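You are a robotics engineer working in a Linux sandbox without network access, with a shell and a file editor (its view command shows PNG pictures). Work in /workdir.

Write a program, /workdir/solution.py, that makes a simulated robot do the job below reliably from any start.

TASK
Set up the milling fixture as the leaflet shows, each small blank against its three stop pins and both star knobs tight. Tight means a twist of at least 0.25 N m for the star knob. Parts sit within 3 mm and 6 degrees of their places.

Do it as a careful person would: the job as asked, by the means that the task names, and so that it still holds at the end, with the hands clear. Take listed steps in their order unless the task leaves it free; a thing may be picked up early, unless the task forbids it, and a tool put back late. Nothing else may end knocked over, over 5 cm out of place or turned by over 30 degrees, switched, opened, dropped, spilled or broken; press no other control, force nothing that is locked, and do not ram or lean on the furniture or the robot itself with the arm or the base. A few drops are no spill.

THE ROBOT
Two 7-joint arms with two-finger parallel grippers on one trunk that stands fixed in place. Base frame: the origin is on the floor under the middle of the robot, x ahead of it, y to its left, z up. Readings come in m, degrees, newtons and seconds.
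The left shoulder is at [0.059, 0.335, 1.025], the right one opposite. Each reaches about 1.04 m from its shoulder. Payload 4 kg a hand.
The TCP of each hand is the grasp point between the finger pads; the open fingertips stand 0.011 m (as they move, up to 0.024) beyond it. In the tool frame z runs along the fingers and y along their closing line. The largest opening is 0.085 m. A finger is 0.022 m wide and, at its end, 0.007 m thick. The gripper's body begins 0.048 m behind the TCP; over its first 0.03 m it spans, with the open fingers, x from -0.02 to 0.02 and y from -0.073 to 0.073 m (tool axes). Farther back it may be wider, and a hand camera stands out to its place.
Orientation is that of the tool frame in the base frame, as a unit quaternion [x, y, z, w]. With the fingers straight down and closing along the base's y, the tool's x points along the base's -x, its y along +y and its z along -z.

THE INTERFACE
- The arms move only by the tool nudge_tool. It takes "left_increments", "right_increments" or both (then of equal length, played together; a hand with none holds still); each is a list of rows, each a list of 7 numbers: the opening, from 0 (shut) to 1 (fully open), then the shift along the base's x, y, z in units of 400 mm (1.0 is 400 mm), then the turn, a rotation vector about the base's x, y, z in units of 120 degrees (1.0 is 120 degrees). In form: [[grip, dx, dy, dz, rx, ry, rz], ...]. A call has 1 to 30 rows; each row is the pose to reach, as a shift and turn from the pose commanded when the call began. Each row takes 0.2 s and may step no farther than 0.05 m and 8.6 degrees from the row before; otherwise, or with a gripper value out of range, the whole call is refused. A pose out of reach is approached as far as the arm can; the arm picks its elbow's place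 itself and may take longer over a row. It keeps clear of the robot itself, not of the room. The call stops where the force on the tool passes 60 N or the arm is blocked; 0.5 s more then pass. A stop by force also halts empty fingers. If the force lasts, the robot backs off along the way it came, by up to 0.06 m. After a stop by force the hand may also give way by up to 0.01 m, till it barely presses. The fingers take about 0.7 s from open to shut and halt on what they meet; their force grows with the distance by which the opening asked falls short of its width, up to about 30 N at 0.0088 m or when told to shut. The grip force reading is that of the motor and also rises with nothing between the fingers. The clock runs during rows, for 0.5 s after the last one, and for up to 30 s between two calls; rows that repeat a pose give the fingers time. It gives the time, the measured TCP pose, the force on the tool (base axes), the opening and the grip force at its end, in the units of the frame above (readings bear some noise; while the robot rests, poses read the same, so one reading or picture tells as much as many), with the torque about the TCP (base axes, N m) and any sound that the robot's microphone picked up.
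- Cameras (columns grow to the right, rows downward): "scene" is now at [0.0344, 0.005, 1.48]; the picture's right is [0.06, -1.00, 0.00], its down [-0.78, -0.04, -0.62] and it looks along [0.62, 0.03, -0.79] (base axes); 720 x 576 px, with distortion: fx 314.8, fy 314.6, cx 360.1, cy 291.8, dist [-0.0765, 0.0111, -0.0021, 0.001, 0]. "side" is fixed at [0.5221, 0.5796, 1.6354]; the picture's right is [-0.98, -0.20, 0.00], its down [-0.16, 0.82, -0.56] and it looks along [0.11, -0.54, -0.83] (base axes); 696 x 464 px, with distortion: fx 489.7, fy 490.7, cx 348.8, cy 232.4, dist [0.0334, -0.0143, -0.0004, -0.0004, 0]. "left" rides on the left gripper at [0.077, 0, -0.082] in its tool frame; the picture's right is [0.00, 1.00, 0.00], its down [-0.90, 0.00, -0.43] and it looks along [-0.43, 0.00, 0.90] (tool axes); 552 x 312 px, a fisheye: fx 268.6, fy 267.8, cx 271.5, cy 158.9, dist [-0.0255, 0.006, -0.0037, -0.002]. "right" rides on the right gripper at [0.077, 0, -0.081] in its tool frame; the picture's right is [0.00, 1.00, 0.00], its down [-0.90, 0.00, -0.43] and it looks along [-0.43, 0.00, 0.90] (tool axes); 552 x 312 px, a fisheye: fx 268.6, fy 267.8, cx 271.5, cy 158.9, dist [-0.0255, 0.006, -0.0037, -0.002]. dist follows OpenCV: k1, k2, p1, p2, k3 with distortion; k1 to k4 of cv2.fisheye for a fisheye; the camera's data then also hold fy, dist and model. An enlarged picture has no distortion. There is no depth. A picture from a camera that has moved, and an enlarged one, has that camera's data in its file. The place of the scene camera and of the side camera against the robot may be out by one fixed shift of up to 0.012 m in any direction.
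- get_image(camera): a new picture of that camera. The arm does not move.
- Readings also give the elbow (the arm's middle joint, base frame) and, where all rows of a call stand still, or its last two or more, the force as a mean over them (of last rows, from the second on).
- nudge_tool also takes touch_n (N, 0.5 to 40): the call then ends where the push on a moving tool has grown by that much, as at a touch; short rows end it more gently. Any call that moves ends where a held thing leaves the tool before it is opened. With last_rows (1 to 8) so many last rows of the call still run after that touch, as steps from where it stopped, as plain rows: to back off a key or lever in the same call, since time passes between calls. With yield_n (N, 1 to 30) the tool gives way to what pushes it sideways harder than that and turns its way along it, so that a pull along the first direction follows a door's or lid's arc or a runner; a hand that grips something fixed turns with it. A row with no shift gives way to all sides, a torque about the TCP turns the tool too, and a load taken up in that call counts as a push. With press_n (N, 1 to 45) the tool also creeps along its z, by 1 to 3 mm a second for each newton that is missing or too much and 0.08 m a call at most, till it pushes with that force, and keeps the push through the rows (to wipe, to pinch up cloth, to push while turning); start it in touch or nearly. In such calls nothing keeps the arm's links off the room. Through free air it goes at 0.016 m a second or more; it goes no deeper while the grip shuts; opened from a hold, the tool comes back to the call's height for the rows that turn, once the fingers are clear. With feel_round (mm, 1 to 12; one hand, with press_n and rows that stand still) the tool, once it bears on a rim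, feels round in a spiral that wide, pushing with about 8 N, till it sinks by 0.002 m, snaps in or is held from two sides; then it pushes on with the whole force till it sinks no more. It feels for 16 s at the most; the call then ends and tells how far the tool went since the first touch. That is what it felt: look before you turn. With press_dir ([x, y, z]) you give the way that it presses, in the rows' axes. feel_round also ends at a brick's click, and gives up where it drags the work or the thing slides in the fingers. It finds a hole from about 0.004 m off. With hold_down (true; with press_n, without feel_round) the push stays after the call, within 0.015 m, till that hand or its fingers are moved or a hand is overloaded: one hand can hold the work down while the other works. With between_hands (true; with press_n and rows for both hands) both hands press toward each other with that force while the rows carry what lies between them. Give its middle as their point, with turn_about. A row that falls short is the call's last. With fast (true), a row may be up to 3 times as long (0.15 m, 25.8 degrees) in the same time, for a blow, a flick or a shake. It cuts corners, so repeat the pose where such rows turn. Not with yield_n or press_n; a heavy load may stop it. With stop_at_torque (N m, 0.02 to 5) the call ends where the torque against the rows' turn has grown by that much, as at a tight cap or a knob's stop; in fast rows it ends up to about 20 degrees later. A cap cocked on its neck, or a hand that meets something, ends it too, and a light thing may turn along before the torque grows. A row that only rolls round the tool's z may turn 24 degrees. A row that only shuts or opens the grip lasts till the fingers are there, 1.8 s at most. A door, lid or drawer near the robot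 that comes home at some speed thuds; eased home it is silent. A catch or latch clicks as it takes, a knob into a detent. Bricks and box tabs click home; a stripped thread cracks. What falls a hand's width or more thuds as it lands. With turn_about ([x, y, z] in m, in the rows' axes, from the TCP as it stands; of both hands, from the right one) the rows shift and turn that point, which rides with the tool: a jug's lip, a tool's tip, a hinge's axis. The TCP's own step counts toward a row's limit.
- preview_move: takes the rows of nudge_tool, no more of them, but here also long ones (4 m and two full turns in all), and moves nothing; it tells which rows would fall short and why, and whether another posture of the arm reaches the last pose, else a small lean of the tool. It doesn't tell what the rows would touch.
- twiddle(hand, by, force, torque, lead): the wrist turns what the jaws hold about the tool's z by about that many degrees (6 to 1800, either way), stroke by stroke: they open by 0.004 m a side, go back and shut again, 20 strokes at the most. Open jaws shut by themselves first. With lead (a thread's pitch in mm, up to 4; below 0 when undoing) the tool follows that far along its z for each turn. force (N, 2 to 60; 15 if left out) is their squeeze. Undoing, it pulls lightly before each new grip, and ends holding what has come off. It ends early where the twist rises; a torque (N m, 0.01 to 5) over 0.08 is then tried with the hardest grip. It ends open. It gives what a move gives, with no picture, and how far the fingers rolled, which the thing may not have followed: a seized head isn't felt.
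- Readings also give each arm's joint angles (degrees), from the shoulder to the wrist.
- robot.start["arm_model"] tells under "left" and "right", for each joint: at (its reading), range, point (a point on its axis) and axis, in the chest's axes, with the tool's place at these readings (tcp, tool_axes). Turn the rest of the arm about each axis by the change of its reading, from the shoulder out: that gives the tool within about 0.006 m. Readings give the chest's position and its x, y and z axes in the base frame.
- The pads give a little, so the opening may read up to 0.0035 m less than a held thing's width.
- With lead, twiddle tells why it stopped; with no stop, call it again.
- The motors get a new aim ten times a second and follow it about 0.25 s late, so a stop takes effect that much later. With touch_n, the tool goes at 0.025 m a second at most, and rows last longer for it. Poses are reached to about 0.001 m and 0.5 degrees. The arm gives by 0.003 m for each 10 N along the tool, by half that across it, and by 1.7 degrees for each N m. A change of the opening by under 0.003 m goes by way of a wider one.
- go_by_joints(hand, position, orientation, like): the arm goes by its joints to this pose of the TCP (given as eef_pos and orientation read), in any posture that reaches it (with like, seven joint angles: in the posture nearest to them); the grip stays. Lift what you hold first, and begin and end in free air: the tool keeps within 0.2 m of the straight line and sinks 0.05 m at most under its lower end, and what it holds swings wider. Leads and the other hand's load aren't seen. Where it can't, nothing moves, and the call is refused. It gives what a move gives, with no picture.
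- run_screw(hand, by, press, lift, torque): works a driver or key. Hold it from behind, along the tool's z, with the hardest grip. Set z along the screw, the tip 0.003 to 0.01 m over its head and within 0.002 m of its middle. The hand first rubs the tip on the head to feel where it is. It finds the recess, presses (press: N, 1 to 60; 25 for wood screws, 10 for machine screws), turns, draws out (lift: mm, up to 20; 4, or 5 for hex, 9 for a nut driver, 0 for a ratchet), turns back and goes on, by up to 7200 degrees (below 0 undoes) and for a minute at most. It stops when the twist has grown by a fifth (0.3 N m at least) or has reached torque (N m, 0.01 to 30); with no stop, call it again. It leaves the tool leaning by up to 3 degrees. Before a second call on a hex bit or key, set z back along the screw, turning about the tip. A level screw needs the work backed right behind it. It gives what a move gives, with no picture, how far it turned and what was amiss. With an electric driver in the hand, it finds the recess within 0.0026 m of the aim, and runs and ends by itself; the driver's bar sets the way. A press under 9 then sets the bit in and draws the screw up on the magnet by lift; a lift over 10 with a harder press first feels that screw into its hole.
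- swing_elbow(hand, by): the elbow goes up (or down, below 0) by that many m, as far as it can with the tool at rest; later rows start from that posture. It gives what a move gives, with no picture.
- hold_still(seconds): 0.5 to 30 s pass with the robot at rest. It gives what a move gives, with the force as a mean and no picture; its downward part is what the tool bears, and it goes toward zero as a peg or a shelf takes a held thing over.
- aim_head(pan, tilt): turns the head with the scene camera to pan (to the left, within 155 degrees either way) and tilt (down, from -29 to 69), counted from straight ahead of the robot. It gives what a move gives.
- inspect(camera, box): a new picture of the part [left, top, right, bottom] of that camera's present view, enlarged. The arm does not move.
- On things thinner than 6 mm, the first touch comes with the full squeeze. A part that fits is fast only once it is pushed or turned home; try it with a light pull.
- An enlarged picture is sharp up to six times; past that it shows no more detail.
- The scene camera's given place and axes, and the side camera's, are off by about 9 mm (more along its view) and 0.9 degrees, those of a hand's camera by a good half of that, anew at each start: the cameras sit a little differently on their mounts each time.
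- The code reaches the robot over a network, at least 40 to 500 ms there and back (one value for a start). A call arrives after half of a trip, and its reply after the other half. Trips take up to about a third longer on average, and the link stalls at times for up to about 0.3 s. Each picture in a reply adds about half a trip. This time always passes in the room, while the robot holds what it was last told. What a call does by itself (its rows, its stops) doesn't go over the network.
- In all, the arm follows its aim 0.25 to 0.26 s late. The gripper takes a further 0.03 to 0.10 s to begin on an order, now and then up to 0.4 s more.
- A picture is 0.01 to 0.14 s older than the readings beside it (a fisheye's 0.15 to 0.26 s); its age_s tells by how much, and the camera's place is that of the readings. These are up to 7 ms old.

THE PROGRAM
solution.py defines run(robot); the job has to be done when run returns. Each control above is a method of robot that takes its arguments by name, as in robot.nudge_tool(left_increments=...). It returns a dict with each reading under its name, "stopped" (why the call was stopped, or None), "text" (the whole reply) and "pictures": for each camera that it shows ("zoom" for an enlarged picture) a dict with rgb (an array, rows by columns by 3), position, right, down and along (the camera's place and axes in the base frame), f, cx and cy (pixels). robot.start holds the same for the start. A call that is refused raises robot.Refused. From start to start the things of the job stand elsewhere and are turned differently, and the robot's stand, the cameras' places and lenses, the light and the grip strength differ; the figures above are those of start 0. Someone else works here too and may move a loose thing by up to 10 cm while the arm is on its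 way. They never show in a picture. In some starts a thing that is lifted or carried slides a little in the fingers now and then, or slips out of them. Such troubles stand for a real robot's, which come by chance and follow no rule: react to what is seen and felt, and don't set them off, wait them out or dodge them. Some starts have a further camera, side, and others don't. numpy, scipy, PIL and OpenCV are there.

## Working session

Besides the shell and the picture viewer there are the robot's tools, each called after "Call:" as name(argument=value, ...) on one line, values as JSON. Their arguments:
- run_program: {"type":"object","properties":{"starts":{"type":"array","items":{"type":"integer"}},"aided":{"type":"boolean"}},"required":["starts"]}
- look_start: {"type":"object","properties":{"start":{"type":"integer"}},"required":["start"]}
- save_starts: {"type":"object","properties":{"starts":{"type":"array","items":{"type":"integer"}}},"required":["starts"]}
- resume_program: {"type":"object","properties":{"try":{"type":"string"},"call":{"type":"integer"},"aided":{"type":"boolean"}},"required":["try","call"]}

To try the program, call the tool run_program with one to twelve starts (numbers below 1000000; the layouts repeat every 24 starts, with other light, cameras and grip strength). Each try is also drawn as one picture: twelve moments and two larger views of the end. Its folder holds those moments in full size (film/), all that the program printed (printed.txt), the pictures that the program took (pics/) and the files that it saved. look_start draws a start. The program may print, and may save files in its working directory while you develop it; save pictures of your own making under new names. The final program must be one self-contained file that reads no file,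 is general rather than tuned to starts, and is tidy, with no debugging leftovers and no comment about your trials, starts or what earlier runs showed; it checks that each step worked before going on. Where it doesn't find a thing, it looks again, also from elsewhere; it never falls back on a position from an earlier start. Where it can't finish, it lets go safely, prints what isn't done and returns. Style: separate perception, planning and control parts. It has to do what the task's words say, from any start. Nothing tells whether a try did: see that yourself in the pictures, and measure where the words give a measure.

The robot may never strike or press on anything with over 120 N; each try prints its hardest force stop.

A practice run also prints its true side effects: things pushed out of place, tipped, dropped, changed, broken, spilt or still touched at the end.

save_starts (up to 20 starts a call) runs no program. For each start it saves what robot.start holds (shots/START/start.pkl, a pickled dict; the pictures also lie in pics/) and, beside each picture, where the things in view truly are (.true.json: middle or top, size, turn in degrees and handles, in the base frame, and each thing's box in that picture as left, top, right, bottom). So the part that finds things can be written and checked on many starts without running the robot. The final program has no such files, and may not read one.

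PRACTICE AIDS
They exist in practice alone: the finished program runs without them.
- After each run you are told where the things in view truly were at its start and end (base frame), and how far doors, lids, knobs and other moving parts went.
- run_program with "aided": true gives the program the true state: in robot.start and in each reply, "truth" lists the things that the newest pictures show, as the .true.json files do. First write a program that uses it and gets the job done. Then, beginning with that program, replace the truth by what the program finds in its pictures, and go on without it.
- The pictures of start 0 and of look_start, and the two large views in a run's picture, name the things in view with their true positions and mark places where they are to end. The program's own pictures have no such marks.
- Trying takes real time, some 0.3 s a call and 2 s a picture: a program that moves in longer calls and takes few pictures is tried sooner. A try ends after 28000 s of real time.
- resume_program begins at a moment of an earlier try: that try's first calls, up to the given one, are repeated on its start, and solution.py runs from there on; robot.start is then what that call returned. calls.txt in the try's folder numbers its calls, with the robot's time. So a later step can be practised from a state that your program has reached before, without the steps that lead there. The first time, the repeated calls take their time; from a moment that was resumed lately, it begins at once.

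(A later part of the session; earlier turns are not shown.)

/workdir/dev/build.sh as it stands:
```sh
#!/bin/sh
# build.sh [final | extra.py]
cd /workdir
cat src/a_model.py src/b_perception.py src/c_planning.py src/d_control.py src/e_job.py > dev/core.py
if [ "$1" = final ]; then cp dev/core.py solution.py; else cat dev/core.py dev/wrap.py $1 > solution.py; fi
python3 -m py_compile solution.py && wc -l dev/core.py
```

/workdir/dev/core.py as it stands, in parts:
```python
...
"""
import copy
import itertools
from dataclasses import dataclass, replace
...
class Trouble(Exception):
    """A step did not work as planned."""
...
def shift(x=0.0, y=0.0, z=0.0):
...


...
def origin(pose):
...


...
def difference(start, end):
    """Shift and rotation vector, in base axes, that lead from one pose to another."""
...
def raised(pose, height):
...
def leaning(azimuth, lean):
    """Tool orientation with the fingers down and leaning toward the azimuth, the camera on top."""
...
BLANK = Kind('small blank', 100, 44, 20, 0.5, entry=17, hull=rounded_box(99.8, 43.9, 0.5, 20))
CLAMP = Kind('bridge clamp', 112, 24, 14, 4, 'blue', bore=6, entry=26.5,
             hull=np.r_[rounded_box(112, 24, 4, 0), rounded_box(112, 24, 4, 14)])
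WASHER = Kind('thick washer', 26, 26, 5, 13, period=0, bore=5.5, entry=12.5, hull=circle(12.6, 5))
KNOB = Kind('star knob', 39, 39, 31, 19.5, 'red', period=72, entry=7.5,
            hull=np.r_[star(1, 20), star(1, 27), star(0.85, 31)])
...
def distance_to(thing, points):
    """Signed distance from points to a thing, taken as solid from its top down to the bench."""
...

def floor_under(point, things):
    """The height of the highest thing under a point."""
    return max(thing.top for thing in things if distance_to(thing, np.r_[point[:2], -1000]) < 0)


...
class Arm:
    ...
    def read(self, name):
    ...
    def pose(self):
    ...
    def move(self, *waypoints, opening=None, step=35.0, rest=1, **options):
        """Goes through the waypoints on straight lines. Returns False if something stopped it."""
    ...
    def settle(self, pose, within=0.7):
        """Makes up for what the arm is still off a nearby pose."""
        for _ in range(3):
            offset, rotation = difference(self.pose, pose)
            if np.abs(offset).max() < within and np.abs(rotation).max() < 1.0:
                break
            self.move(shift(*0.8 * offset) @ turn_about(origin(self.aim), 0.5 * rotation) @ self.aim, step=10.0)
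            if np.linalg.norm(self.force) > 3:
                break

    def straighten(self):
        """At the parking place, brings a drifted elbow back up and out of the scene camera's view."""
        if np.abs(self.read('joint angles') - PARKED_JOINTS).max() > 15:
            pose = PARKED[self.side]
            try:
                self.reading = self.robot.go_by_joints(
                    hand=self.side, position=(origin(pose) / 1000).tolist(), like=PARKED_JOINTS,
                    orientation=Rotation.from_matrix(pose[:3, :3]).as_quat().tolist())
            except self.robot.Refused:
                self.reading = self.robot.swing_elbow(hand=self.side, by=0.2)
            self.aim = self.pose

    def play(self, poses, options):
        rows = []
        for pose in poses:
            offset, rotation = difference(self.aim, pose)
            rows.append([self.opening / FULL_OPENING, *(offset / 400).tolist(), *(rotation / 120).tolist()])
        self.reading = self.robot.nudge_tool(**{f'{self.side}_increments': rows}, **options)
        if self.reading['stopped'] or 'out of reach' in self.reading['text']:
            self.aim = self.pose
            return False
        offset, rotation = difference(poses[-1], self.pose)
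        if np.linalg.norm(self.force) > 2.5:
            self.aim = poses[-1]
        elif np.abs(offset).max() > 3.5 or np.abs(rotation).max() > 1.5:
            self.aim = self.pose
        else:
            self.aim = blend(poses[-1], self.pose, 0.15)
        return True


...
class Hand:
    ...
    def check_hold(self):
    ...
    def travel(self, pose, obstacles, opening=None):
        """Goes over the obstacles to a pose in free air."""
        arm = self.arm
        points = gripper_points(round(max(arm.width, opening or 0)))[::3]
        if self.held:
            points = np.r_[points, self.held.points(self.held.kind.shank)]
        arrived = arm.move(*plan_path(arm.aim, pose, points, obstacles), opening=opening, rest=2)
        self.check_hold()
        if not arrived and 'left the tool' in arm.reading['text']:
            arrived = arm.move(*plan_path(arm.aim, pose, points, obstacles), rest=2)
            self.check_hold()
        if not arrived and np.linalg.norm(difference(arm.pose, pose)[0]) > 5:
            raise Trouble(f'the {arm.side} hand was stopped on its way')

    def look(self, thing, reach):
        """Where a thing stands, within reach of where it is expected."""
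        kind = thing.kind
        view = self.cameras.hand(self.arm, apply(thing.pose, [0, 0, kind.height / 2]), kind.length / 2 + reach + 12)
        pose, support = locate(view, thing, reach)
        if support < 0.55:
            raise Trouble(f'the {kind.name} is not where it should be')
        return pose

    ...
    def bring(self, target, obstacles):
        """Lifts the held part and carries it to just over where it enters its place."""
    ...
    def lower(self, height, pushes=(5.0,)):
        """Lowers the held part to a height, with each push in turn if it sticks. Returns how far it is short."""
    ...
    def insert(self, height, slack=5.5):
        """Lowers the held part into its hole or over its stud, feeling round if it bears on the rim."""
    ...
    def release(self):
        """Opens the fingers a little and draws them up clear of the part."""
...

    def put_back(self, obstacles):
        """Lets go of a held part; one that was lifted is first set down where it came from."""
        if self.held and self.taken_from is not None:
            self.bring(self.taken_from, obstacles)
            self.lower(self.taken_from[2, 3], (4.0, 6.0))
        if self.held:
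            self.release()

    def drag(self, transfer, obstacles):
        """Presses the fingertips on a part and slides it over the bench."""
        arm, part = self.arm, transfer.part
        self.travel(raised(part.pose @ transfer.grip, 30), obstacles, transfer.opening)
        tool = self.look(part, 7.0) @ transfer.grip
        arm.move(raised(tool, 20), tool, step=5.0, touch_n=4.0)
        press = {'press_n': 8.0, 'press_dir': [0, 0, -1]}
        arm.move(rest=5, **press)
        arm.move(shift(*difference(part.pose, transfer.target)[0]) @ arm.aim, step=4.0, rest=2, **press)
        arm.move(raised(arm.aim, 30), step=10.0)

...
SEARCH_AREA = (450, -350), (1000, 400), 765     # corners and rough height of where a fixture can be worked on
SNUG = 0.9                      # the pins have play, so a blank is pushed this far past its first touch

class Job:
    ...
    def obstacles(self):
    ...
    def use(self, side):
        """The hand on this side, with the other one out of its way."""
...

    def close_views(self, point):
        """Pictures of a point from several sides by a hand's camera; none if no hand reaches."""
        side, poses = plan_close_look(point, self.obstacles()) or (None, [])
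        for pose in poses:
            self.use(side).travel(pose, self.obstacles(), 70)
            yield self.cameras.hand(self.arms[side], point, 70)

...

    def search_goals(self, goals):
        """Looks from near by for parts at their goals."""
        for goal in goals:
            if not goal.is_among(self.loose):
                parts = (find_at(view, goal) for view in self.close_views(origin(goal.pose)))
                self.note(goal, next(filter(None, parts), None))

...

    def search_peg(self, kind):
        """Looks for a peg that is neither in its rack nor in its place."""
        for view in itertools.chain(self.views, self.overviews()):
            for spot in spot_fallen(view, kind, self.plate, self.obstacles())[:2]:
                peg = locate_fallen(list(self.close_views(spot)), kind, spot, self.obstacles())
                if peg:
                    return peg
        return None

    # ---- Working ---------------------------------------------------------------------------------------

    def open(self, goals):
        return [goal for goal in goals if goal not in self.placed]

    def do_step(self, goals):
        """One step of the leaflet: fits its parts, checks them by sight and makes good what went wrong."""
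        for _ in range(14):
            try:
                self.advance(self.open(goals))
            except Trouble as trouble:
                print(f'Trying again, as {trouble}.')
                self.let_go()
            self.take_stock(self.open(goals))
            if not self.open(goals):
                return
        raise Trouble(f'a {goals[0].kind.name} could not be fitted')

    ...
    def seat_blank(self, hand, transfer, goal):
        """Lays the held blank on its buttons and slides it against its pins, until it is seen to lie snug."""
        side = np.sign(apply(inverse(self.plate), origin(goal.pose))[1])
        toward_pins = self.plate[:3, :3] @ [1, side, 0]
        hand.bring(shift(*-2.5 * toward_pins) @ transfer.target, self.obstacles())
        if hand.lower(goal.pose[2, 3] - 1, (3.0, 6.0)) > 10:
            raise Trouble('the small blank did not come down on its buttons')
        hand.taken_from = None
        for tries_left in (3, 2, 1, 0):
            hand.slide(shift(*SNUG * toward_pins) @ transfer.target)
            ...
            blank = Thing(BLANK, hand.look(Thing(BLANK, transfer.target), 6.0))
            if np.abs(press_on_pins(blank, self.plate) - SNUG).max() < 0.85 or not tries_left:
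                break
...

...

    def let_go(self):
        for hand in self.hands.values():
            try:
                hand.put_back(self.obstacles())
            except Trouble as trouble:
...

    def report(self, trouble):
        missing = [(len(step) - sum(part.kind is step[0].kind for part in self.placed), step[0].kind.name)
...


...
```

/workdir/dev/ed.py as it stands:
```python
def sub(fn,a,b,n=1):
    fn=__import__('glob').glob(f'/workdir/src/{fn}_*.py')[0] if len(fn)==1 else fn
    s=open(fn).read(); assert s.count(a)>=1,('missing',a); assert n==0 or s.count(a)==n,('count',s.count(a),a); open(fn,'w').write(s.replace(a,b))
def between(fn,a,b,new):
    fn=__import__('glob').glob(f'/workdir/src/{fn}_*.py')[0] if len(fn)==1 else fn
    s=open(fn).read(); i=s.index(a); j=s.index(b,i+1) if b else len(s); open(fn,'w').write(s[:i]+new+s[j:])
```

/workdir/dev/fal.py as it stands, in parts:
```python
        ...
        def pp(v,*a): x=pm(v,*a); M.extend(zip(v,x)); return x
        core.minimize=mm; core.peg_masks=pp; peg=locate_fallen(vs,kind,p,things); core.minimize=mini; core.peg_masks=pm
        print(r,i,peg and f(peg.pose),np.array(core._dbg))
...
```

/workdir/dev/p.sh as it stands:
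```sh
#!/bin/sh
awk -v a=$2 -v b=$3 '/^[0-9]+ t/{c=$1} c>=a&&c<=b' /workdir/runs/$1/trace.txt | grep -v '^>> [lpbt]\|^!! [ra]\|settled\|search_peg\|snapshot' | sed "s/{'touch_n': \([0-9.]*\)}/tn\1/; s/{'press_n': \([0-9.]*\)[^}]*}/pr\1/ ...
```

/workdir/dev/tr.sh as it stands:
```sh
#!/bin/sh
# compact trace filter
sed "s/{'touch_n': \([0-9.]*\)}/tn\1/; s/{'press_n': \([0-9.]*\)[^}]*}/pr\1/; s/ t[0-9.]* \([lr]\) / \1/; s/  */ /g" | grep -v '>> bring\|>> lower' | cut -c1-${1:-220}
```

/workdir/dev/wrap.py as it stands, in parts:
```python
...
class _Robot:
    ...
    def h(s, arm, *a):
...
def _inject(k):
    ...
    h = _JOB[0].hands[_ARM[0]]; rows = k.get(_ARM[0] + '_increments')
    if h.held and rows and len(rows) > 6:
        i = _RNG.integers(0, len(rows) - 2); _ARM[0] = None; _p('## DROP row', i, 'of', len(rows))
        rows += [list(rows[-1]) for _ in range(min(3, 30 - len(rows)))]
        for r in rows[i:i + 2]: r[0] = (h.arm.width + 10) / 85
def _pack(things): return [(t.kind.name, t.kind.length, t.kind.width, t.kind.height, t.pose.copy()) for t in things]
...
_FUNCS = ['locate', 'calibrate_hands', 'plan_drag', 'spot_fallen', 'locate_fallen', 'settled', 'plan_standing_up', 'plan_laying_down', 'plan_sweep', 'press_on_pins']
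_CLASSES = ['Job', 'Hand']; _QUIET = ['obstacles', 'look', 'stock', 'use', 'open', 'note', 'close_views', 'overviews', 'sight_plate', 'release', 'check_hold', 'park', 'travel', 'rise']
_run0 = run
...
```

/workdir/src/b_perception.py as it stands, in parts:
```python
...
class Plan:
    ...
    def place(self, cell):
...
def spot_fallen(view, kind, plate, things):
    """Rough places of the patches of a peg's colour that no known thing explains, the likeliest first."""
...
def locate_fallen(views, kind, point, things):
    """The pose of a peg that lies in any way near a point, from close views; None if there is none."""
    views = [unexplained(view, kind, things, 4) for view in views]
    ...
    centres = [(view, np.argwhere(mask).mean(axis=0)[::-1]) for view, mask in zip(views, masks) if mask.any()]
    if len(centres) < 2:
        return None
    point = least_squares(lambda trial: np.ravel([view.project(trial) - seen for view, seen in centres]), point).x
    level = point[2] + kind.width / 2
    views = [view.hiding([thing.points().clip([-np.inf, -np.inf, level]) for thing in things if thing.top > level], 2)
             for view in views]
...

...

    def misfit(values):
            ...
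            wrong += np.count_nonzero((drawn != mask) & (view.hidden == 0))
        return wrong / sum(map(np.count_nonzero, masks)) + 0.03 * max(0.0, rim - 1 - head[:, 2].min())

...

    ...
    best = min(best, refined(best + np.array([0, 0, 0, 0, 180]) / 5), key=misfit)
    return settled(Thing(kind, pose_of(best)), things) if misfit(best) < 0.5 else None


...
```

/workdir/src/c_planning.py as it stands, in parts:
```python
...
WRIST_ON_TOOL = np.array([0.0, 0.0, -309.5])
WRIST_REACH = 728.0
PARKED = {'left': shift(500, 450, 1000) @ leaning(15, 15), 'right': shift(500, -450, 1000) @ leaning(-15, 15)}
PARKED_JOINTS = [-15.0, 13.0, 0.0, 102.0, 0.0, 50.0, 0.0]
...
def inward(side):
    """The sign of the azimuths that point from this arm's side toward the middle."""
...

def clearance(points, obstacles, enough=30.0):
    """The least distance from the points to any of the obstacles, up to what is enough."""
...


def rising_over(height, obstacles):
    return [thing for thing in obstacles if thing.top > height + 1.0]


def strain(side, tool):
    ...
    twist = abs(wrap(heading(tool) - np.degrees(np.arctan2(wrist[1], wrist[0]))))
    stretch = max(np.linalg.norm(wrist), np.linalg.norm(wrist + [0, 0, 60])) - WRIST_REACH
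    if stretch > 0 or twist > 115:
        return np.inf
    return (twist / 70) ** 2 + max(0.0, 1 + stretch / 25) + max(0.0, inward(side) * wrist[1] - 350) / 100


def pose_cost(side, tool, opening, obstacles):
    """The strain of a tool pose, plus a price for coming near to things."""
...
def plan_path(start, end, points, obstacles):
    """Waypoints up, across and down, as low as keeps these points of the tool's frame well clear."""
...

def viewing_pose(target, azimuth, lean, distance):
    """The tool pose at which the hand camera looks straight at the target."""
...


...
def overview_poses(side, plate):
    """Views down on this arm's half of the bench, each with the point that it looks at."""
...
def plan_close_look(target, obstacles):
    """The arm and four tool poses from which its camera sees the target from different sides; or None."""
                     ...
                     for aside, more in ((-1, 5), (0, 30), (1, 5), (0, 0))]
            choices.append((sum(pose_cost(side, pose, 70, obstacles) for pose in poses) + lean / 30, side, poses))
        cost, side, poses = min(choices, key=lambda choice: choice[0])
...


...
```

```bash
cd /workdir/dev; ./p.sh 019_start9 203 212 420; ./p.sh 019_start11 115 135 330; ./p.sh 019_start2 120 124; grep -h feel_round ../runs/019*/trace.txt | cut -c1-400
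```

```text
206 r n12 g70 d[ 49.9 228.6 -185.2] <550.3 -221.5 815.4 h0.2 t25.0> F [ 0.5 0.2 -0.2] T [0.01, 0.0, 0.02] w69.5/0 
208 r n6 g70 d[ -25.7 -113.7 -20.7] <528.8 -318.9 796.6 h0.4 t46.4> F [-0.4 0. -0.4] T [0.0, -0.02, 0.01] w69.5/0 ['right hand out of reach, approached as far as the arm can: row 4 (row 4: joint 4 at its end (1 is at the shoulder); short by 0.017 m and 4.0 degrees)']
209 r n10 g70 d[ -28.8 -131.1 203.4] <499.4 -449.4 1000.9 h-15.3 t15.2> F [-0.2 -0.2 0.8] T [-0.01, -0.01, 0.03] w69.5/0 
210 rgo_by_joints n1 g0 d[0 0 0] <500.1 -449.6 1000.2 h-15.3 t15.2> F [ 0.2 -0.2 0.3] T [-0.02, -0.01, -0.04] w69.5/0 q [-15, 12, 0, 103, 0, 49, 0] 
 survey (view65, view66) rack<580.6 270.7 740.2 h94.5 t0.0> rack<642.7 -236.4 740.2 h113.8 t0.0> star knob<547.7 124.2 740.2 h17.6 t0.0> star knob<614.1 -80.1 740.2 h-18.6 t0.0> bridge clamp<790.8 -281.9 740.2 h147.4 t0.0> bridge clamp<715.8 347.6 740.2 h1.6 t0.0> small blank<754.3 222.0 740.2 h155.3 t0.0> small blank<841.4 -167.5 740.2 h172.4 t0.0> washer tray<613.0 28.1 740.2 h98.8 t0.0> thick washer<617.5 -0.6 752
>> advance [6]
 = spot_fallen view65 P <724.7 39.4 765.2 h0.0 t0.0> [51] -> ([ 583.6 -335.2 746.7]) 0.1s

116 l n14 g32 d[ 34.7 -13. -25.4] <581.5 423.9 794.3 h-75.7 t29.6> F [0.4 0.1 0.2] T [-0.03, -0.01, -0.01] w31.8/0 q [20, 55, 28, 81, 6, 55, 69] 
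117 l n7 g32 d[ 0. 0.1 -26.5] tn5.0 <581.3 424.6 766.7 h-75.6 t29.6> F [-0.7 -0.2 1.4] T [-0.02, 0.02, 0.03] w31.8/0 
118 l n2 g32 d[0.3 0.1 1. ] <581.3 425.0 768.1 h-75.6 t30.1> F [-0.1 -0.5 1.1] T [0.0, -0.02, 0.01] w31.8/0 
119 l n3 g0 d[0. 0. 0.] <581.3 425.0 768.1 h-75.6 t30.1> F [-0.2 -0.1 0. ] T [0.0, -0.02, 0.0] w15.8/28 
120 l n5 g0 d[ 0. 0. 19.5] <581.5 425.0 787.3 h-75.6 t30.1> F [0.4 0. 0.5] T [-0.01, -0.01, 0.0] w15.8/28 
 truth B [0.577, 0.441, 0.767] yaw 14.0 tilt 90 
121 l n19 g0 d[ -38.4 -133.1 16.5] <545.4 299.3 828.6 h-11.9 t55.3> F [ 0.1 -0.1 -0.4] T [0.0, 0.0, 0.02] w15.8/28 q [-45, 76, -66, 145, -20, -77, 71] ['left hand out of reach, approached as far as the arm can: row 16 (row 16: joint 4 at its end (1 is at the shoulder); short by 0.008 m and 6.0 degrees)']
 truth B [0.564, 0.296, 0.81] yaw 39.0 tilt 5 
!! bring Trouble the left hand was stopped on its way
122 l n5 g0 d[ 0. 0. 19.5] <546.0 299.1 847.3 h-11.9 t55.3> F [1.1 0.3 1. ] T [0.0, 0.0, -0.01] w15.8/28 
 truth B [0.565, 0.296, 0.829] yaw 39.0 tilt 5 
123 l n17 g0 d[ 35.8 125.7 -56.4] <565.6 372.9 820.0 h-48.2 t6.3> F [ 0.4 -0.2 -0.1] T [-0.02, -0.02, 0.0] w15.8/28 q [-42, 92, -110, 96, -86, -105, 175] ['left hand out of reach, approached as far as the arm can: row 9 (row 9: joint 7 at its end (1 is at the shoulder); short by 0.008 m and 7.0 degrees)']
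 truth B [0.565, 0.375, 0.794] yaw 15.0 tilt 54 
!! bring Trouble the left hand was stopped on its way
!! put_back Trouble the left hand was stopped on its way
124 l n3 g23 d[0. 0. 0.] <565.7 373.0 820.1 h-48.2 t6.3> F [0. 0. 0.1] T [-0.02, -0.01, -0.01] w22.5/0 
 truth B [0.548, 0.425, 0.751] yaw 18.0 tilt 180 
125 l n5 g23 d[ 0. 0. 26.5] <565.3 373.0 845.9 h-48.2 t6.3> F [-0.1 -0.3 0.5] T [0.04, 0.0, 0.05] w22.5/0 
126 l n10 g23 d[-65.6 77.1 153.6] <500.7 450.3 1000.2 h15.1 t15.1> F [-0.3 0.4 0.3] T [0.0, -0.02, 0.0] w22.5/0 
127 lgo_by_joints n1 g0 d[0 0 0] <500.2 450.1 1000.0 h14.9 t14.9> F [ 0.1 0.7 -0.2] T [0.01, 0.05, -0.03] w22.5/0 q [-16, 12, -1, 102, 0, 49, 0] 
 survey (view34, view35) rack<585.9 292.9 740.3 h98.4 t0.0> rack<640.0 -213.5 740.3 h117.2 t0.0> star knob<556.3 -46.5 740.3 h-26.3 t0.0> star knob<575.9 144.2 740.3 h-16.2 t0.0> bridge clamp<811.0 -276.1 740.3 h163.8 t0.0> bridge clamp<726.5 295.6 740.3 h3.1 t0.0> small blank<824.8 -161.5 740.3 h0.4 t0.0> small blank<729.2 210.
>> advance [3]
 = spot_fallen view34 B <724.7 40.4 765.3 h-0.0 t0.0> [51] -> () 0.1s
 = spot_fallen view35 B <724.7 40.4 765.3 h-0.0 t0.0> [51] -> ([549.7 426.4 748.8]) 0.1s
131 l n8 g70 d[ 15.8 90.1 -183. ] <514.9 539.4 816.9 h0.2 t25.2> F [ 0.4 0.5 -0.3] T [-0.01, 0.0, -0.01] w70.5/0 
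133 l n6 g70 d[ -25.5 -113.6 -20.6] <494.2 441.6 798.2 h-0.3 t46.5> F [0.1 1.1 0.3] T [-0.02, 0.01, 0.0] w70.5/0 ['left hand out of reach, approached as far as the arm can: row 4 (row 4: joint 4 at its end (1 is at the shoulder); short by 0.016 m and 3.0 degrees)']
134 l n8 g70 d[ 5.8 8.4 201.8] <499.8 449.2 1001.2 h15.3 t15.1> F [-0.7 -0.1 1. ] T [0.0, 0.02, 0.02] w70.5/0 
135 lgo_by_joints n1 g0 d[0 0 0] <499.7 450.2 1000.1 h15.0 t15.0> F [ 0.1 -0.5 -0.2] T [0.03, 0.03, -0.01] w70.5/0 q [-13, 12, 2, 103, -1, 49, 1] 
 survey (view38, view39) rack<585.9 292.9 740.3 h98.4 t0.0> rack<639.9 -213.5 740.3 h117.2 t0.0> star knob<556.1 -46.5 740.3 h-26.3 t0.0> star knob<575.9 144.2 740.3 h-16.2 t0.0> bridge clamp<810.9 -276.1 740.3 h163.9 t0.0> bridge clamp<726.5 295.6 740.3 h3.1 t0.0> small blank<824.6 -161.5 740.3 h0.4 t0.0> small blank<729.2 210.
>> advance [3]
 = spot_fallen view38 B <724.7 40.4 765.3 h-0.0 t0.0> [51] -> () 0.1s
 = spot_fallen view39 B <724.7 40.4 765.3 h-0.0 t0.0> [51] -> ([550.1 426.7 748.8]) 0.1s

120 l n3 g0 d[0. 0. 0.] <573.1 336.2 786.1 h-7.0 t21.9> F [ 0.2 -0.2 -0. ] T [-0.01, 0.0, -0.01] w15.8/31 
121 l n5 g0 d[ 0. 0. 19.5] <573.5 336.4 807.1 h-7.0 t21.9> F [-0.1 1.1 -0.3] T [0.03, 0.01, 0.0] w15.8/31 
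 truth B [0.577, 0.336, 0.78] yaw -82.0 tilt 0 
## DROP row 5 of 15
122 l n18 g0 d[ 178.8 -254.2 10.3] <754.5 82.7 817.3 h-30.0 t21.8> F [ 0.2 -0.3 -0.3] T [-0.01, -0.01, 0.01] w0.0/25 q [12, 57, -12, 62, 9, 39, 7] ['heard: thud']
 truth B [0.483, 0.652, 0.021] yaw 157.0 tilt 83 
!! bring Trouble a B slipped out of the fingers
!! fit Trouble a B slipped out of the fingers
123 l n16 g0 d[-252.3 368. 183.6] <499.4 450.7 999.0 h14.9 t14.8> F [-0.9 0.3 -0. ] T [-0.05, 0.02, -0.03] w0.0/25 q [-16, 12, -1, 103, 0, 49, 0] 
 truth B [0.551, 0.973, 0.008] yaw 50.0 tilt 90 
 survey (view32, view33) rack<597.6 -217.2 740.1 h104.1 t0.0> rack<606.2 293.9 740.1 h98.1 t0.0> star knob<545.8 -82.5 740.1 h-27.7 t0.0> star knob<620.6 99.2 740.1 h41.0 t0.0> bridge clamp<813.2 -219.3 740.1 h
>> advance [2]
 = spot_fallen view32 B <724.6 40.3 765.1 h-0.0 t0.0> [51] -> () 0.1s
 = spot_fallen view33 B <724.6 40.3 765.1 h-0.0 t0.0> [51] -> () 0.1s

47 t103.3 r  n2 g0 d[0. 0. 0.] {'press_n': 9.0, 'press_dir': [0, 0, -1], 'feel_round': 5} <750.6 -2.6 792.5 h30.1 t22.8> F [-1.9 -0.6  4.5] T [0.0, 0.01, -0.03] w15.4/28  STOP it sank and bears again, or is held from two sides ['the right tool went since the first touch: [-0.0013, -0.0009, -0.0096]']
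196 t367.7 l  n2 g0 d[0. 0. 0.] {'press_n': 9.0, 'press_dir': [0, 0, -1], 'feel_round': 5} <684.6 -1.6 792.2 h15.3 t23.0> F [-1.1 -0.1  7.3] T [0.06, -0.1, 0.0] w15.5/24   ['the left tool went since the first touch: [-0.0007, -0.0002, -0.0004]']
293 t578.2 l  n2 g0 d[0. 0. 0.] {'press_n': 9.0, 'press_dir': [0, 0, -1], 'feel_round': 5} <751.7 114.6 802.6 h-15.0 t23.1> F [-0.2 -0.1  6.3] T [-0.01, -0.03, -0.01] w11.5/37  STOP it sank and bears again, or is held from two sides ['the left tool went since the first touch: [-0.0037, 0.0016, -0.011]']
165 t318.6 l  n2 g0 d[0. 0. 0.] {'press_n': 9.0, 'press_dir': [0, 0, -1], 'feel_round': 5} <682.1 81.5 792.2 h-15.0 t29.5> F [-1.8  2.   4.6] T [0.01, 0.01, -0.01] w16.0/35  STOP it sank and bears again, or is held from two sides ['the left tool went since the first touch: [-0.0008, 0.0003, -0.0088]']
```

```bash
cd /workdir/dev; python3 fal.py 019_start2:43,70 019_start5:28 019_start6:35 019_start5:21,92 | cut -c1-150
```

```text
019_start2 43 <637.6 80.2 758.7 h68.6 t141.1> [0.44 0.44 0.45 0.44 0.44 0.5  0.43 0.46]
019_start2 70 <637.7 77.7 759.4 h99.6 t75.0> [0.41 0.41 0.41 0.41 0.41 0.5  0.49 0.43]
019_start5 28 <570.9 439.5 745.5 h14.9 t90.0> [0.19 0.2  0.2  0.2  0.2  0.28 0.37 0.39]
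019_start6 35 <725.3 211.8 744.1 h137.1 t90.0> [0.25 0.25 0.25 0.25 0.25 0.4  0.45 0.39]
019_start5 21 <596.9 112.1 751.8 h-174.0 t180.0> [0.2  0.21 0.21 0.21 0.21 0.21 0.2  0.22]
019_start5 92 <690.4 -26.5 771.3 h49.4 t90.0> [0.07 0.07 0.13 0.07 0.07 0.58 0.61 0.11]
```

View /tmp/m0.png

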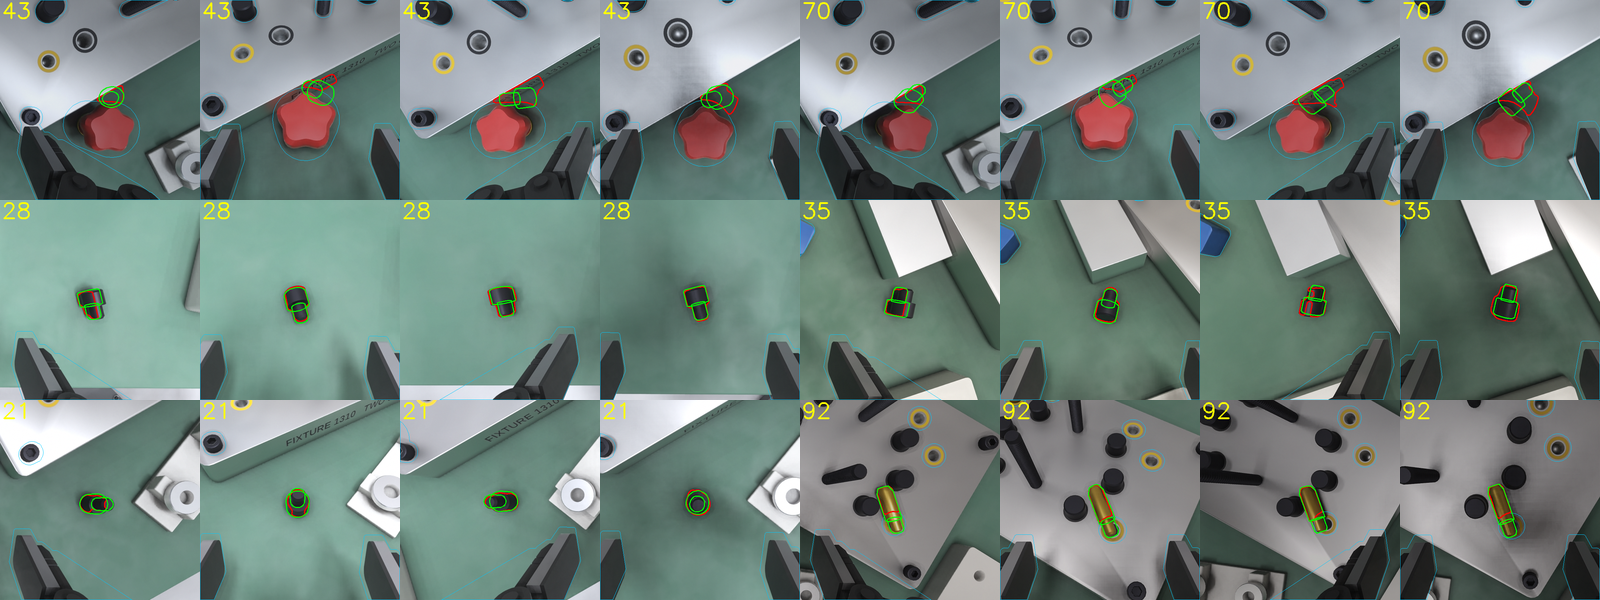

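```bash
cd /workdir/runs; for s in 5 6 7; do echo == $s; grep "press_on_pins\|truth small blank.*0.78[56]\]\|truth star knob.*0.8[23]\|truth bridge clamp.*0.80[23]\]" 019_start$s/trace.txt | cut -c1-150; done; ls 019_start7; tail -42 019_start7/trace.txt | ../dev/tr.sh 170
```

```text
== 5
      truth small blank [0.723, 0.082, 0.786] yaw -90.0 tilt 0 
      truth small blank [0.725, 0.084, 0.786] yaw -90.0 tilt 0 
      truth small blank [0.726, 0.084, 0.786] yaw -90.0 tilt 0 
      truth small blank [0.726, 0.085, 0.786] yaw -90.0 tilt 0 
  = press_on_pins small blank<725.3 84.2 776.8 h179.9 t0.0> <724.2 39.7 765.3 h0.2 t0.0> -> [1.2 0.7 0.4] 0.0s
      truth small blank [0.722, -0.002, 0.786] yaw -90.0 tilt 0 
      truth small blank [0.725, -0.004, 0.786] yaw -90.0 tilt 0 
      truth small blank [0.726, -0.005, 0.786] yaw -90.0 tilt 0 
  = press_on_pins small blank<724.9 -5.4 776.8 h179.6 t0.0> <724.2 39.7 765.3 h0.2 t0.0> -> [1.4 0.7 0.6] 0.0s
      truth bridge clamp [0.756, 0.039, 0.803] yaw -90.0 tilt 0 
      truth small blank [0.726, -0.004, 0.786] yaw -90.0 tilt 0 
== 6
      truth small blank [0.723, 0.082, 0.786] yaw -90.0 tilt 0 
      truth small blank [0.726, 0.085, 0.786] yaw -90.0 tilt 0 
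      truth small blank [0.727, 0.085, 0.786] yaw -90.0 tilt 0 
  = press_on_pins small blank<726.0 85.1 777.1 h179.8 t0.0> <724.3 40.0 765.6 h0.0 t0.0> -> [1.7 1.2 0.9] 0.0s
      truth small blank [0.722, -0.002, 0.786] yaw -90.0 tilt 0 
      truth small blank [0.725, -0.004, 0.786] yaw -90.0 tilt 0 
      truth small blank [0.725, -0.005, 0.786] yaw -90.0 tilt 0 
      truth small blank [0.725, -0.006, 0.786] yaw -90.0 tilt 0 
  = press_on_pins small blank<725.0 -4.3 777.1 h179.2 t0.0> <724.3 40.0 765.6 h0.0 t0.0> -> [ 0.8  0.7 -0.2] 0.0s
      truth small blank [0.726, -0.004, 0.786] yaw -90.0 tilt 0 
      truth small blank [0.726, -0.005, 0.786] yaw -90.0 tilt 0 
  = press_on_pins small blank<725.9 -4.4 777.1 h179.9 t0.0> <724.3 40.0 765.6 h0.0 t0.0> -> [1.6 0.5 0.3] 0.0s
      truth bridge clamp [0.757, 0.039, 0.803] yaw -90.0 tilt 0 
== 7
      truth small blank [0.722, 0.081, 0.786] yaw -90.0 tilt 0 
      truth small blank [0.726, 0.084, 0.786] yaw -90.0 tilt 0 
      truth small blank [0.726, 0.085, 0.786] yaw -90.0 tilt 0 
  = press_on_pins small blank<725.5 85.4 776.4 h-0.9 t0.0> <724.8 40.3 764.9 h0.0 t0.0> -> [1.7 0.8 0.6] 0.0s
      truth small blank [0.722, -0.001, 0.786] yaw -90.0 tilt 0 
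      truth small blank [0.725, -0.004, 0.786] yaw -90.0 tilt 0 
      truth small blank [0.726, -0.004, 0.786] yaw -90.0 tilt 0 
      truth small blank [0.727, -0.004, 0.786] yaw -90.0 tilt 0 
  = press_on_pins small blank<726.4 -4.2 776.4 h179.5 t0.0> <724.8 40.3 764.9 h0.0 t0.0> -> [1.6 0.8 0.1] 0.0s
      truth bridge clamp [0.757, 0.039, 0.803] yaw -90.0 tilt 0 
      truth small blank [0.725, 0.085, 0.786] yaw -90.0 tilt 0 
calls.txt
film
film.png
log.pkl
pics
printed.txt
solution.py
trace.txt
678 r n2 g47 d[0. 0. 0.] <687.8 41.7 855.6 h-5.8 t22.2> F [ 0.6 0.1 -0.1] T [0.01, -0.02, 0.01] w47.3/0 
679 r n10 g47 d[ 1.4 -5.3 -0. ] <689.9 36.9 855.8 h66.2 t22.4> F [-0.7 -0.2 -0.5] T [0.02, 0.01, 0.0] w47.3/0 
680 r n2 g0 d[0. 0. 0.] <690.3 36.6 855.7 h66.1 t22.4> F [ 0.6 -0.2 0.2] T [-0.03, -0.02, 0.05] w35.9/19 
681 r n11 g0 d[-1.4 5.3 -0. ] {'stop_at_torque': 0.35} <689.0 41.6 855.3 h-6.0 t22.0> F [ 2.5 -1. -0.3] T [0.07, 0.0, -0.03] w35.9/19 
682 r n2 g47 d[0. 0. 0.] <687.8 42.3 855.5 h-6.0 t22.0> F [ 0.6 -0.3 0.2] T [0.01, -0.02, 0.01] w47.5/0 
683 r n10 g47 d[ 1.4 -5.3 0. ] <689.9 36.8 855.8 h65.8 t22.0> F [-0.4 0.4 -0.6] T [0.01, -0.01, 0.0] w47.5/0 
684 r n2 g0 d[0. 0. 0.] <690.1 36.7 855.9 h66.2 t22.0> F [ 0.4 -0.2 0.3] T [0.02, 0.01, 0.04] w35.9/20 
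685 r n11 g0 d[-1.3 5.3 -0.1] {'stop_at_torque': 0.35} <689.0 41.8 855.5 h-5.9 t22.3> F [ 2.6 -0.4 0. ] T [0.02, 0.02, 0.01] w35.9/20 
686 r n2 g47 d[0. 0. 0.] <687.9 42.8 855.6 h-5.9 t22.3> F [0.5 0. 0.1] T [-0.03, 0.0, -0.02] w48.2/0 
687 r n10 g47 d[ 1.4 -5.4 -0. ] <690.7 37.2 854.6 h66.3 t22.2> F [ 1.2 -0.5 1.2] T [-0.01, 0.02, 0.0] w48.2/0 
688 r n2 g0 d[0. 0. 0.] <690.6 37.1 855.4 h66.2 t22.2> F [0.1 0.1 0. ] T [0.01, 0.04, -0.03] w36.2/20 
689 r n11 g0 d[-1.5 5.2 0.2] {'stop_at_torque': 0.35} <689.4 41.4 855.2 h-5.9 t22.4> F [ 2.9 1.1 -0.4] T [-0.02, 0.1, 0.05] w36.2/20 
690 r n2 g47 d[0. 0. 0.] <688.4 41.5 855.4 h-5.9 t22.4> F [ 0.5 0.2 -0.2] T [0.01, 0.02, 0.0] w48.2/0 
691 r n10 g47 d[ 1.3 -5.2 0. ] <690.5 36.1 855.3 h65.9 t22.1> F [-0.3 -0.1 -0.4] T [0.03, 0.01, 0.03] w48.2/0 
692 r n2 g0 d[0. 0. 0.] <690.1 36.2 854.9 h65.8 t22.1> F [-0.3 0.1 0.3] T [0.0, -0.01, -0.02] w35.7/20 
693 r n11 g0 d[-1.4 5.5 0.1] {'stop_at_torque': 0.35} <688.2 39.6 854.7 h19.4 t22.2> F [ 0.6 -1.1 0.3] T [0.13, 0.02, -0.28] w35.7/20 STOP the torque grew by the amount a
694 r n4 g0 d[-0.1 1. 0.9] <688.2 40.1 854.7 h13.4 t22.1> F [ 0.1 -0.5 0.4] T [-0.12, -0.04, 0.37] w35.7/20 
695 r n4 g0 d[0.1 0.6 0.1] <688.4 40.7 854.9 h7.5 t21.9> F [-0.3 -2.3 -0.1] T [0.06, 0.07, 0.28] w35.7/20 
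696 r n4 g0 d[0.1 0.5 0.1] <689.1 41.2 854.8 h1.7 t22.4> F [ 1. -2.8 -1.2] T [0.0, 0.0, 0.29] w35.8/20 
 truth rest button [0.689, 0.08, 0.764] yaw -105.0 tilt 0 
697 r n4 g0 d[0.2 0.4 0. ] <690.0 41.1 854.8 h-4.6 t22.5> F [ 2.5 -2.8 -1.1] T [0.07, -0.11, 0.26] w36.4/20 
698 r n2 g47 d[0. 0. 0.] <690.1 41.1 854.9 h-4.6 t22.4> F [-0.2 -0.1 -0.1] T [0.02, -0.03, 0.0] w47.2/0 
699 r n11 g47 d[ 1.1 -5.2 0.1] <689.5 36.3 856.1 h67.6 t22.4> F [ 0.1 0.6 -0.7] T [0.0, 0.02, 0.0] w47.2/0 
700 r n2 g0 d[0. 0. 0.] <690.4 36.1 856.6 h67.5 t22.5> F [ 2.1 0.1 -0.2] T [0.01, 0.02, 0.0] w37.0/20 
701 r n4 g0 d[-0.5 0.5 -0.2] <690.9 36.9 856.6 h61.0 t22.5> F [ 4.5 0.7 -0.1] T [-0.08, -0.22, 0.25] w37.1/21 
702 r n4 g0 d[-0.3 0.4 0. ] <690.9 36.7 856.5 h54.5 t22.4> F [4.2 0. 0.3] T [-0.04, -0.03, 0.19] w36.7/20 
703 r n4 g0 d[-0.3 0.4 0. ] <691.6 37.7 856.6 h48.1 t22.7> F [ 5.7 0.7 -0.1] T [-0.01, -0.07, 0.29] w36.2/19 
704 r n4 g0 d[-0.2 0.5 0. ] <691.6 37.6 856.6 h41.6 t22.6> F [5.7 0.4 0.1] T [0.13, -0.01, 0.15] w36.2/20 
705 r n4 g0 d[-0.2 0.5 0. ] <690.2 36.5 856.6 h35.0 t22.3> F [ 3.4 -2.9 0.1] T [0.03, -0.02, 0.27] w36.2/20 
706 r n4 g0 d[-0.1 0.5 0. ] <689.9 37.5 856.5 h28.9 t22.4> F [ 2.8 -1.9 -0.1] T [-0.23, -0.09, 0.16] w36.8/20 
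707 r n4 g0 d[-0.1 0.5 0. ] <689.1 38.1 856.3 h22.2 t22.2> F [ 1.8 -2.2 0.5] T [0.02, 0.01, 0.15] w37.2/20 
708 r n4 g0 d[-0. 0.5 0. ] <689.2 39.3 856.4 h15.5 t22.1> F [ 1.7 -2.4 0. ] T [-0.03, -0.01, 0.02] w37.2/20 
709 r n4 g0 d[0. 0.5 0. ] <688.5 39.9 856.3 h8.6 t22.3> F [ 1.2 -2.6 0.2] T [0.09, 0.04, 0.03] w36.5/20 
710 r n4 g0 d[0.1 0.5 0. ] <687.0 41.1 856.4 h1.7 t22.1> F [-1.3 -3.1 0.9] T [0.06, 0.05, 0.12] w35.6/20 
711 r n4 g0 d[0.2 0.5 0. ] <688.6 41.5 856.2 h-4.3 t22.0> F [ 0.4 -2.8 2. ] T [-0.15, 0.04, 0.25] w36.0/20 
712 r n3 g43 d[0. 0. 0.] <688.0 42.4 855.9 h-5.1 t22.0> F [-0.1 -0.4 0.2] T [-0.04, 0.04, 0.02] w42.7/0 
713 r n6 g43 d[ 0. 0. 46.] <688.0 42.3 902.2 h-5.1 t22.0> F [-0. 0.1 0.1] T [-0.01, 0.01, 0.0] w42.7/0 
>> take_stock [2]
714 r n18 g43 d[-188.3 -492.1 98.3] <500.7 -448.9 1000.7 h-14.8 t15.1> F [ 0.1 -0.7 0.1] T [0.04, -0.03, -0.04] w42.7/0 q [-6, 12, 10, 103, -3, 49, 3] 
 survey (view101, view102) rack<663.7 333.4 739.9 h87.4 t0.0> rack<597.9 -208.1 739.9 h81.4 t0.0> washer tray<580.5 34.3 739.9 h59.4 t0.0> thick washer<565.8 9.3 751.9 h5
 = locate view103 star knob<756.8 40.3 815.4 h0.0 t0.0> 3.00 -> (<755.9 40.2 815.4 h25.4 t0.0>, 0.97) 0.0s
 = locate view103 star knob<692.8 40.3 815.4 h0.0 t0.0> 3.00 -> (<692.6 40.1 815.4 h16.1 t0.0>, 0.89) 0.0s
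```

```bash
cd /workdir/dev; cat > /tmp/e2.py <<'EOF'
import sys; sys.path.insert(0,'/workdir/dev')
from ed import *
s=open('/workdir/src/c_planning.py').read(); i=s.index('def clearance'); j=s.index('def rising_over'); cl=s[i:j]
sub('c',cl,'')
sub('a','def floor_under',cl+'def floor_under')
sub('c','WRIST_REACH = 728.0','WRIST_REACH = 290.0, 728.0')
sub('c','''    stretch = max(np.linalg.norm(wrist), np.linalg.norm(wrist + [0, 0, 60])) - WRIST_REACH
    if stretch > 0 or twist > 115:
        return np.inf
    return (twist / 70) ** 2 + max(0.0, 1 + stretch / 25) + max(0.0, inward(side) * wrist[1] - 350) / 100
''','''    cramp = WRIST_REACH[0] - np.linalg.norm(wrist)
    stretch = max(np.linalg.norm(wrist), np.linalg.norm(wrist + [0, 0, 60])) - WRIST_REACH[1]
    if cramp > 0 or stretch > 0 or twist > 115:
        return np.inf
    across = inward(side) * wrist[1] - 350
    return (twist / 70) ** 2 + max(0.0, 2 + cramp / 30, 1 + stretch / 25) + max(0.0, across / 100)
''')
sub('b','''    """The pose of a peg that lies in any way near a point, from close views; None if there is none."""''','''    """A peg that lies in any way near a point, from close views, and the share of its area that misfits."""''')
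sub('b','''    if len(centres) < 2:
        return None
''','''    if len(centres) < 2:
        return None, np.inf
''')
sub('b','''    level = point[2] + kind.width / 2
''','''    level, near = point[2] + kind.width / 2, [thing for thing in things if distance_to(thing, point) < 30]
''')
sub('b','0.03 * max(0.0, rim - 1 - head[:, 2].min())','0.04 * max(0.0, -0.5 - clearance(head, near, 0.0))')
sub('b','things) if misfit(best) < 0.5 else None','things), misfit(best)')
between('d','    def straighten','    def play','''    def swing_to(self, pose):
        """Goes by the joints to a pose high in free air, into the posture that is most like the parked one."""
        try:
            self.reading = self.robot.go_by_joints(
                hand=self.side, position=(origin(pose) / 1000).tolist(), like=PARKED_JOINTS,
                orientation=Rotation.from_matrix(pose[:3, :3]).as_quat().tolist())
        except self.robot.Refused:
            self.reading = self.robot.swing_elbow(hand=self.side, by=0.2)
        self.aim = self.pose

    def straighten(self):
        """At the parking place, brings a drifted elbow back up and out of the scene camera's view."""
        if np.abs(self.read('joint angles') - PARKED_JOINTS).max() > 15:
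            self.swing_to(PARKED[self.side])

''')
between('d','        arrived = arm.move(*plan_path','    def look','''        for _ in range(3):
            arrived = arm.move(*plan_path(arm.aim, pose, points, obstacles), opening=opening, rest=2)
            self.check_hold()
            if arrived or np.linalg.norm(difference(arm.pose, pose)[0]) < 5:
                return
            if 'out of reach' in arm.reading['text']:
                arm.move(raised(arm.aim, FREE_AIR - arm.aim[2, 3]))
                if arm.pose[2, 3] > FREE_AIR - 40:
                    arm.swing_to(raised(pose, FREE_AIR - 40 - pose[2, 3]))
            elif 'left the tool' not in arm.reading['text']:
                break
        raise Trouble(f'the {arm.side} hand was stopped on its way')

''')
sub('c','''PARKED = {'left': shift(500, 450, 1000) @ leaning(15, 15), 'right': shift(500, -450, 1000) @ leaning(-15, 15)}''','''FREE_AIR = 1000.0               # a height at which a hand is far above everything on the bench
PARKED = {'left': shift(500, 450, FREE_AIR) @ leaning(15, 15), 'right': shift(500, -450, FREE_AIR) @ leaning(-15, 15)}''')
between('d','    def put_back','    def drag','''    def put_back(self, obstacles):
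        """Lets go of a held part. One that was lifted is first set down, if possible where it came from."""
        if self.held and self.taken_from is not None:
            with contextlib.suppress(Trouble):
                self.bring(self.taken_from, obstacles)
        if self.held and self.taken_from is not None:
            with contextlib.suppress(Trouble):
                self.lower(self.taken_from[2, 3], (4.0, 6.0))
        if self.held:
            self.release()

''')
sub('a','import copy\n','import contextlib\nimport copy\n')
between('e','    def let_go','    def report','')
sub('e','''                self.let_go()
''','''                for hand in self.hands.values():
                    hand.put_back(self.obstacles())
''')
between('e','    def close_views','    def search_goals','''    def view_from(self, side, pose, target, radius):
        """A hand camera's picture from this tool pose, or from as near to it as the arm gets."""
        hand = self.use(side)
        with contextlib.suppress(Trouble):
            hand.travel(pose, self.obstacles(), OPEN_TO_LOOK)
        return self.cameras.hand(hand.arm, target, radius)

    def close_views(self, point):
        """Pictures of a point from several sides by a hand's camera; none if no hand reaches."""
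        side, poses = plan_close_look(point, self.obstacles()) or (None, [])
        return (self.view_from(side, pose, point, 70) for pose in poses)

    def overviews(self):
        """Pictures of the whole bench from above, by the hands' cameras."""
        return (self.view_from(side, pose, target, 230)
                for side in self.arms for pose, target in overview_poses(side, self.plate))

''')
sub('c','pose_cost(side, pose, 70, obstacles) for pose in poses) + lean / 30, side, poses))','XX')
sub('c','''            choices.append((sum(XX
''','''            cost = sum(pose_cost(side, pose, OPEN_TO_LOOK, obstacles) for pose in poses)
            choices.append((cost + lean / 30, side, poses))
''')
sub('c','''def viewing_pose(''','''OPEN_TO_LOOK = 80


def viewing_pose(''')
between('e','    def search_peg','    # ---- Working','''    def search_peg(self, kind):
        """Looks for a peg that is neither in its rack nor in its place."""
        best, least = None, 0.5
        for view in itertools.chain(self.views, self.overviews()):
            for spot in spot_fallen(view, kind, self.plate, self.obstacles())[:2]:
                peg, misfit = locate_fallen(list(self.close_views(spot)), kind, spot, self.obstacles())
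                if misfit < 0.33:
                    return peg
                if misfit < least:
                    best, least = peg, misfit
        return best

''')
sub('e','SNUG = 0.9 ','SNUG = 0.8 ')
sub('e','< 0.85 or not','< 0.75 or not')
EOF
python3 /tmp/e2.py; sed -i "s/peg=locate_fallen(vs,kind,p,things);/peg=locate_fallen(vs,kind,p,things)[0];/" fal.py; sed -i "s/'close_views', /'close_views', 'view_from', /" wrap.py; 
python3 - <<'EOF'
from ed import *
sub('wrap.py',"for r in rows[i:i + 2]: r[0] = (h.arm.width + 10) / 85","for r in rows[i:i + 3]: r[0] = (h.arm.width + 12) / 85\n        rows += [[0.0] + rows[-1][1:]] * min(3, 30 - len(rows))")
sub('wrap.py',"len(rows) > 6:","len(rows) > 6 and np.linalg.norm(rows[-1][1:3]) > 0.1:")
EOF
cat > drop2.py <<'EOF'
def _main(robot):
    k = [BLANK, CLAMP, WASHER, KNOB]
    _DROP.update({kind: list(_RNG.permutation([1, 0])) for kind in k})
    _run0(robot)
EOF
./build.sh dev/drop2.py;  python3 fal.py 019_start2:43,70 019_start5:28 019_start6:35 019_start5:21,92 018_start5:38,122| cut -c1-150
```

```text
1743 dev/core.py
019_start2 43 <637.5 79.3 760.1 h74.8 t141.2> [0.52 0.55 0.51 0.45 0.53 0.51 0.53 0.51]
019_start2 70 <637.2 78.7 760.4 h75.8 t137.2> [0.48 0.48 0.49 0.42 0.42 0.51 0.54 0.51]
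019_start5 28 <570.7 439.3 748.3 h12.9 t90.0> [0.22 0.25 0.28 0.22 0.22 0.26 0.42 0.41]
019_start6 35 <724.5 211.9 748.6 h139.3 t90.0> [0.31 0.33 0.33 0.33 0.45 0.47 0.49 0.47]
019_start5 21 <596.8 112.0 751.8 h-174.6 t180.0> [0.21 0.2  0.22 0.21 0.21 0.21 0.2  0.21]
019_start5 92 <690.5 -26.5 771.3 h49.9 t90.0> [0.08 0.1  0.11 0.11 0.11 0.65 0.8  0.11]
018_start5 38 <721.8 93.8 764.7 h-168.3 t0.0> [0.13 0.22 0.13 0.13 0.13 0.13 0.18 0.18]
018_start5 122 <687.9 -32.5 783.0 h107.9 t180.0> [0.36 0.29 0.35 0.29 0.35 0.36 0.29 0.36]
```

```bash
cd /workdir/dev; python3 - <<'EOF'
from ed import *
sub('b','distance_to(thing, point) < 30]','distance_to(thing, point) < 45]')
EOF
./build.sh dev/drop2.py; cat slide.py; cd ../runs; for r in 008* 010* 011* 015* 018* 019*; do echo "$r $(grep -c '>> bring' $r/trace.txt) $(grep 'left the tool' $r/trace.txt | awk '{printf "%s %s; ", $1, $2}')"; done
```

```text
1743 dev/core.py
"""in-hand truth vs. prediction at the in-hand picture"""
from off import *
import re
mid={'rest button':0,'stop pin':8.5,'small blank':10,'bridge clamp':7,'thick washer':2.5,'star knob':15}
for r in sys.argv[1:]:
    d='/workdir/runs/'+r; L=load(d); lines=open(d+'/trace.txt').read().split('\n'); out=[]
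    for n,l in enumerate(lines):
        m=re.match(r'  = locate_in_hand view(\d+)',l)
        if not m: continue
        tool,w,h=L['tools'][int(m[1])]; p=apply(tool@h[4],[0,0,mid[h[0]]]); best=None
        for k in lines[max(0,n-8):n]:
            t=re.match(rf' +truth {h[0]} \[(.*?)\] yaw (\S+) tilt (\d+)',k)
            if t:
                e=np.array(eval(t[1]))*1000-p
                if np.linalg.norm(e)<25: best=(e,int(t[3]))
        if best and (np.linalg.norm(best[0])>2.2 or best[1]>2): out.append(f'v{m[1]} {h[0].split()[1]} {np.round(best[0],1)} t{best[1]}')
    print(r,*out,sep=' | ')
008_start10 0 
008_start11 0 
008_start2 0 
008_start4 0 
008_start7 0 
008_start8 0 
010_start4 6 44 t84.3; 
011_start0 0 
011_start1 19 
011_start3 3 66 t123.4; 
011_start5 19 
011_start8 19 
011_start9 19 
015_start0 20 
015_start10 20 621 t1117.8; 
015_start11 19 
015_start27 20 628 t1198.9; 
015_start28 20 
015_start3 20 
015_start4 20 58 t109.8; 
015_start7 20 103 t195.7; 465 t906.9; 571 t1091.3; 
018_start2 10 
018_start5 22 54 t98.2; 285 t511.6; 334 t605.8; 
018_start6 24 
018_start9 30 
019_start11 7 
019_start2 7 
019_start5 33 138 t253.0; 
019_start6 28 
019_start7 28 
019_start9 11 
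```

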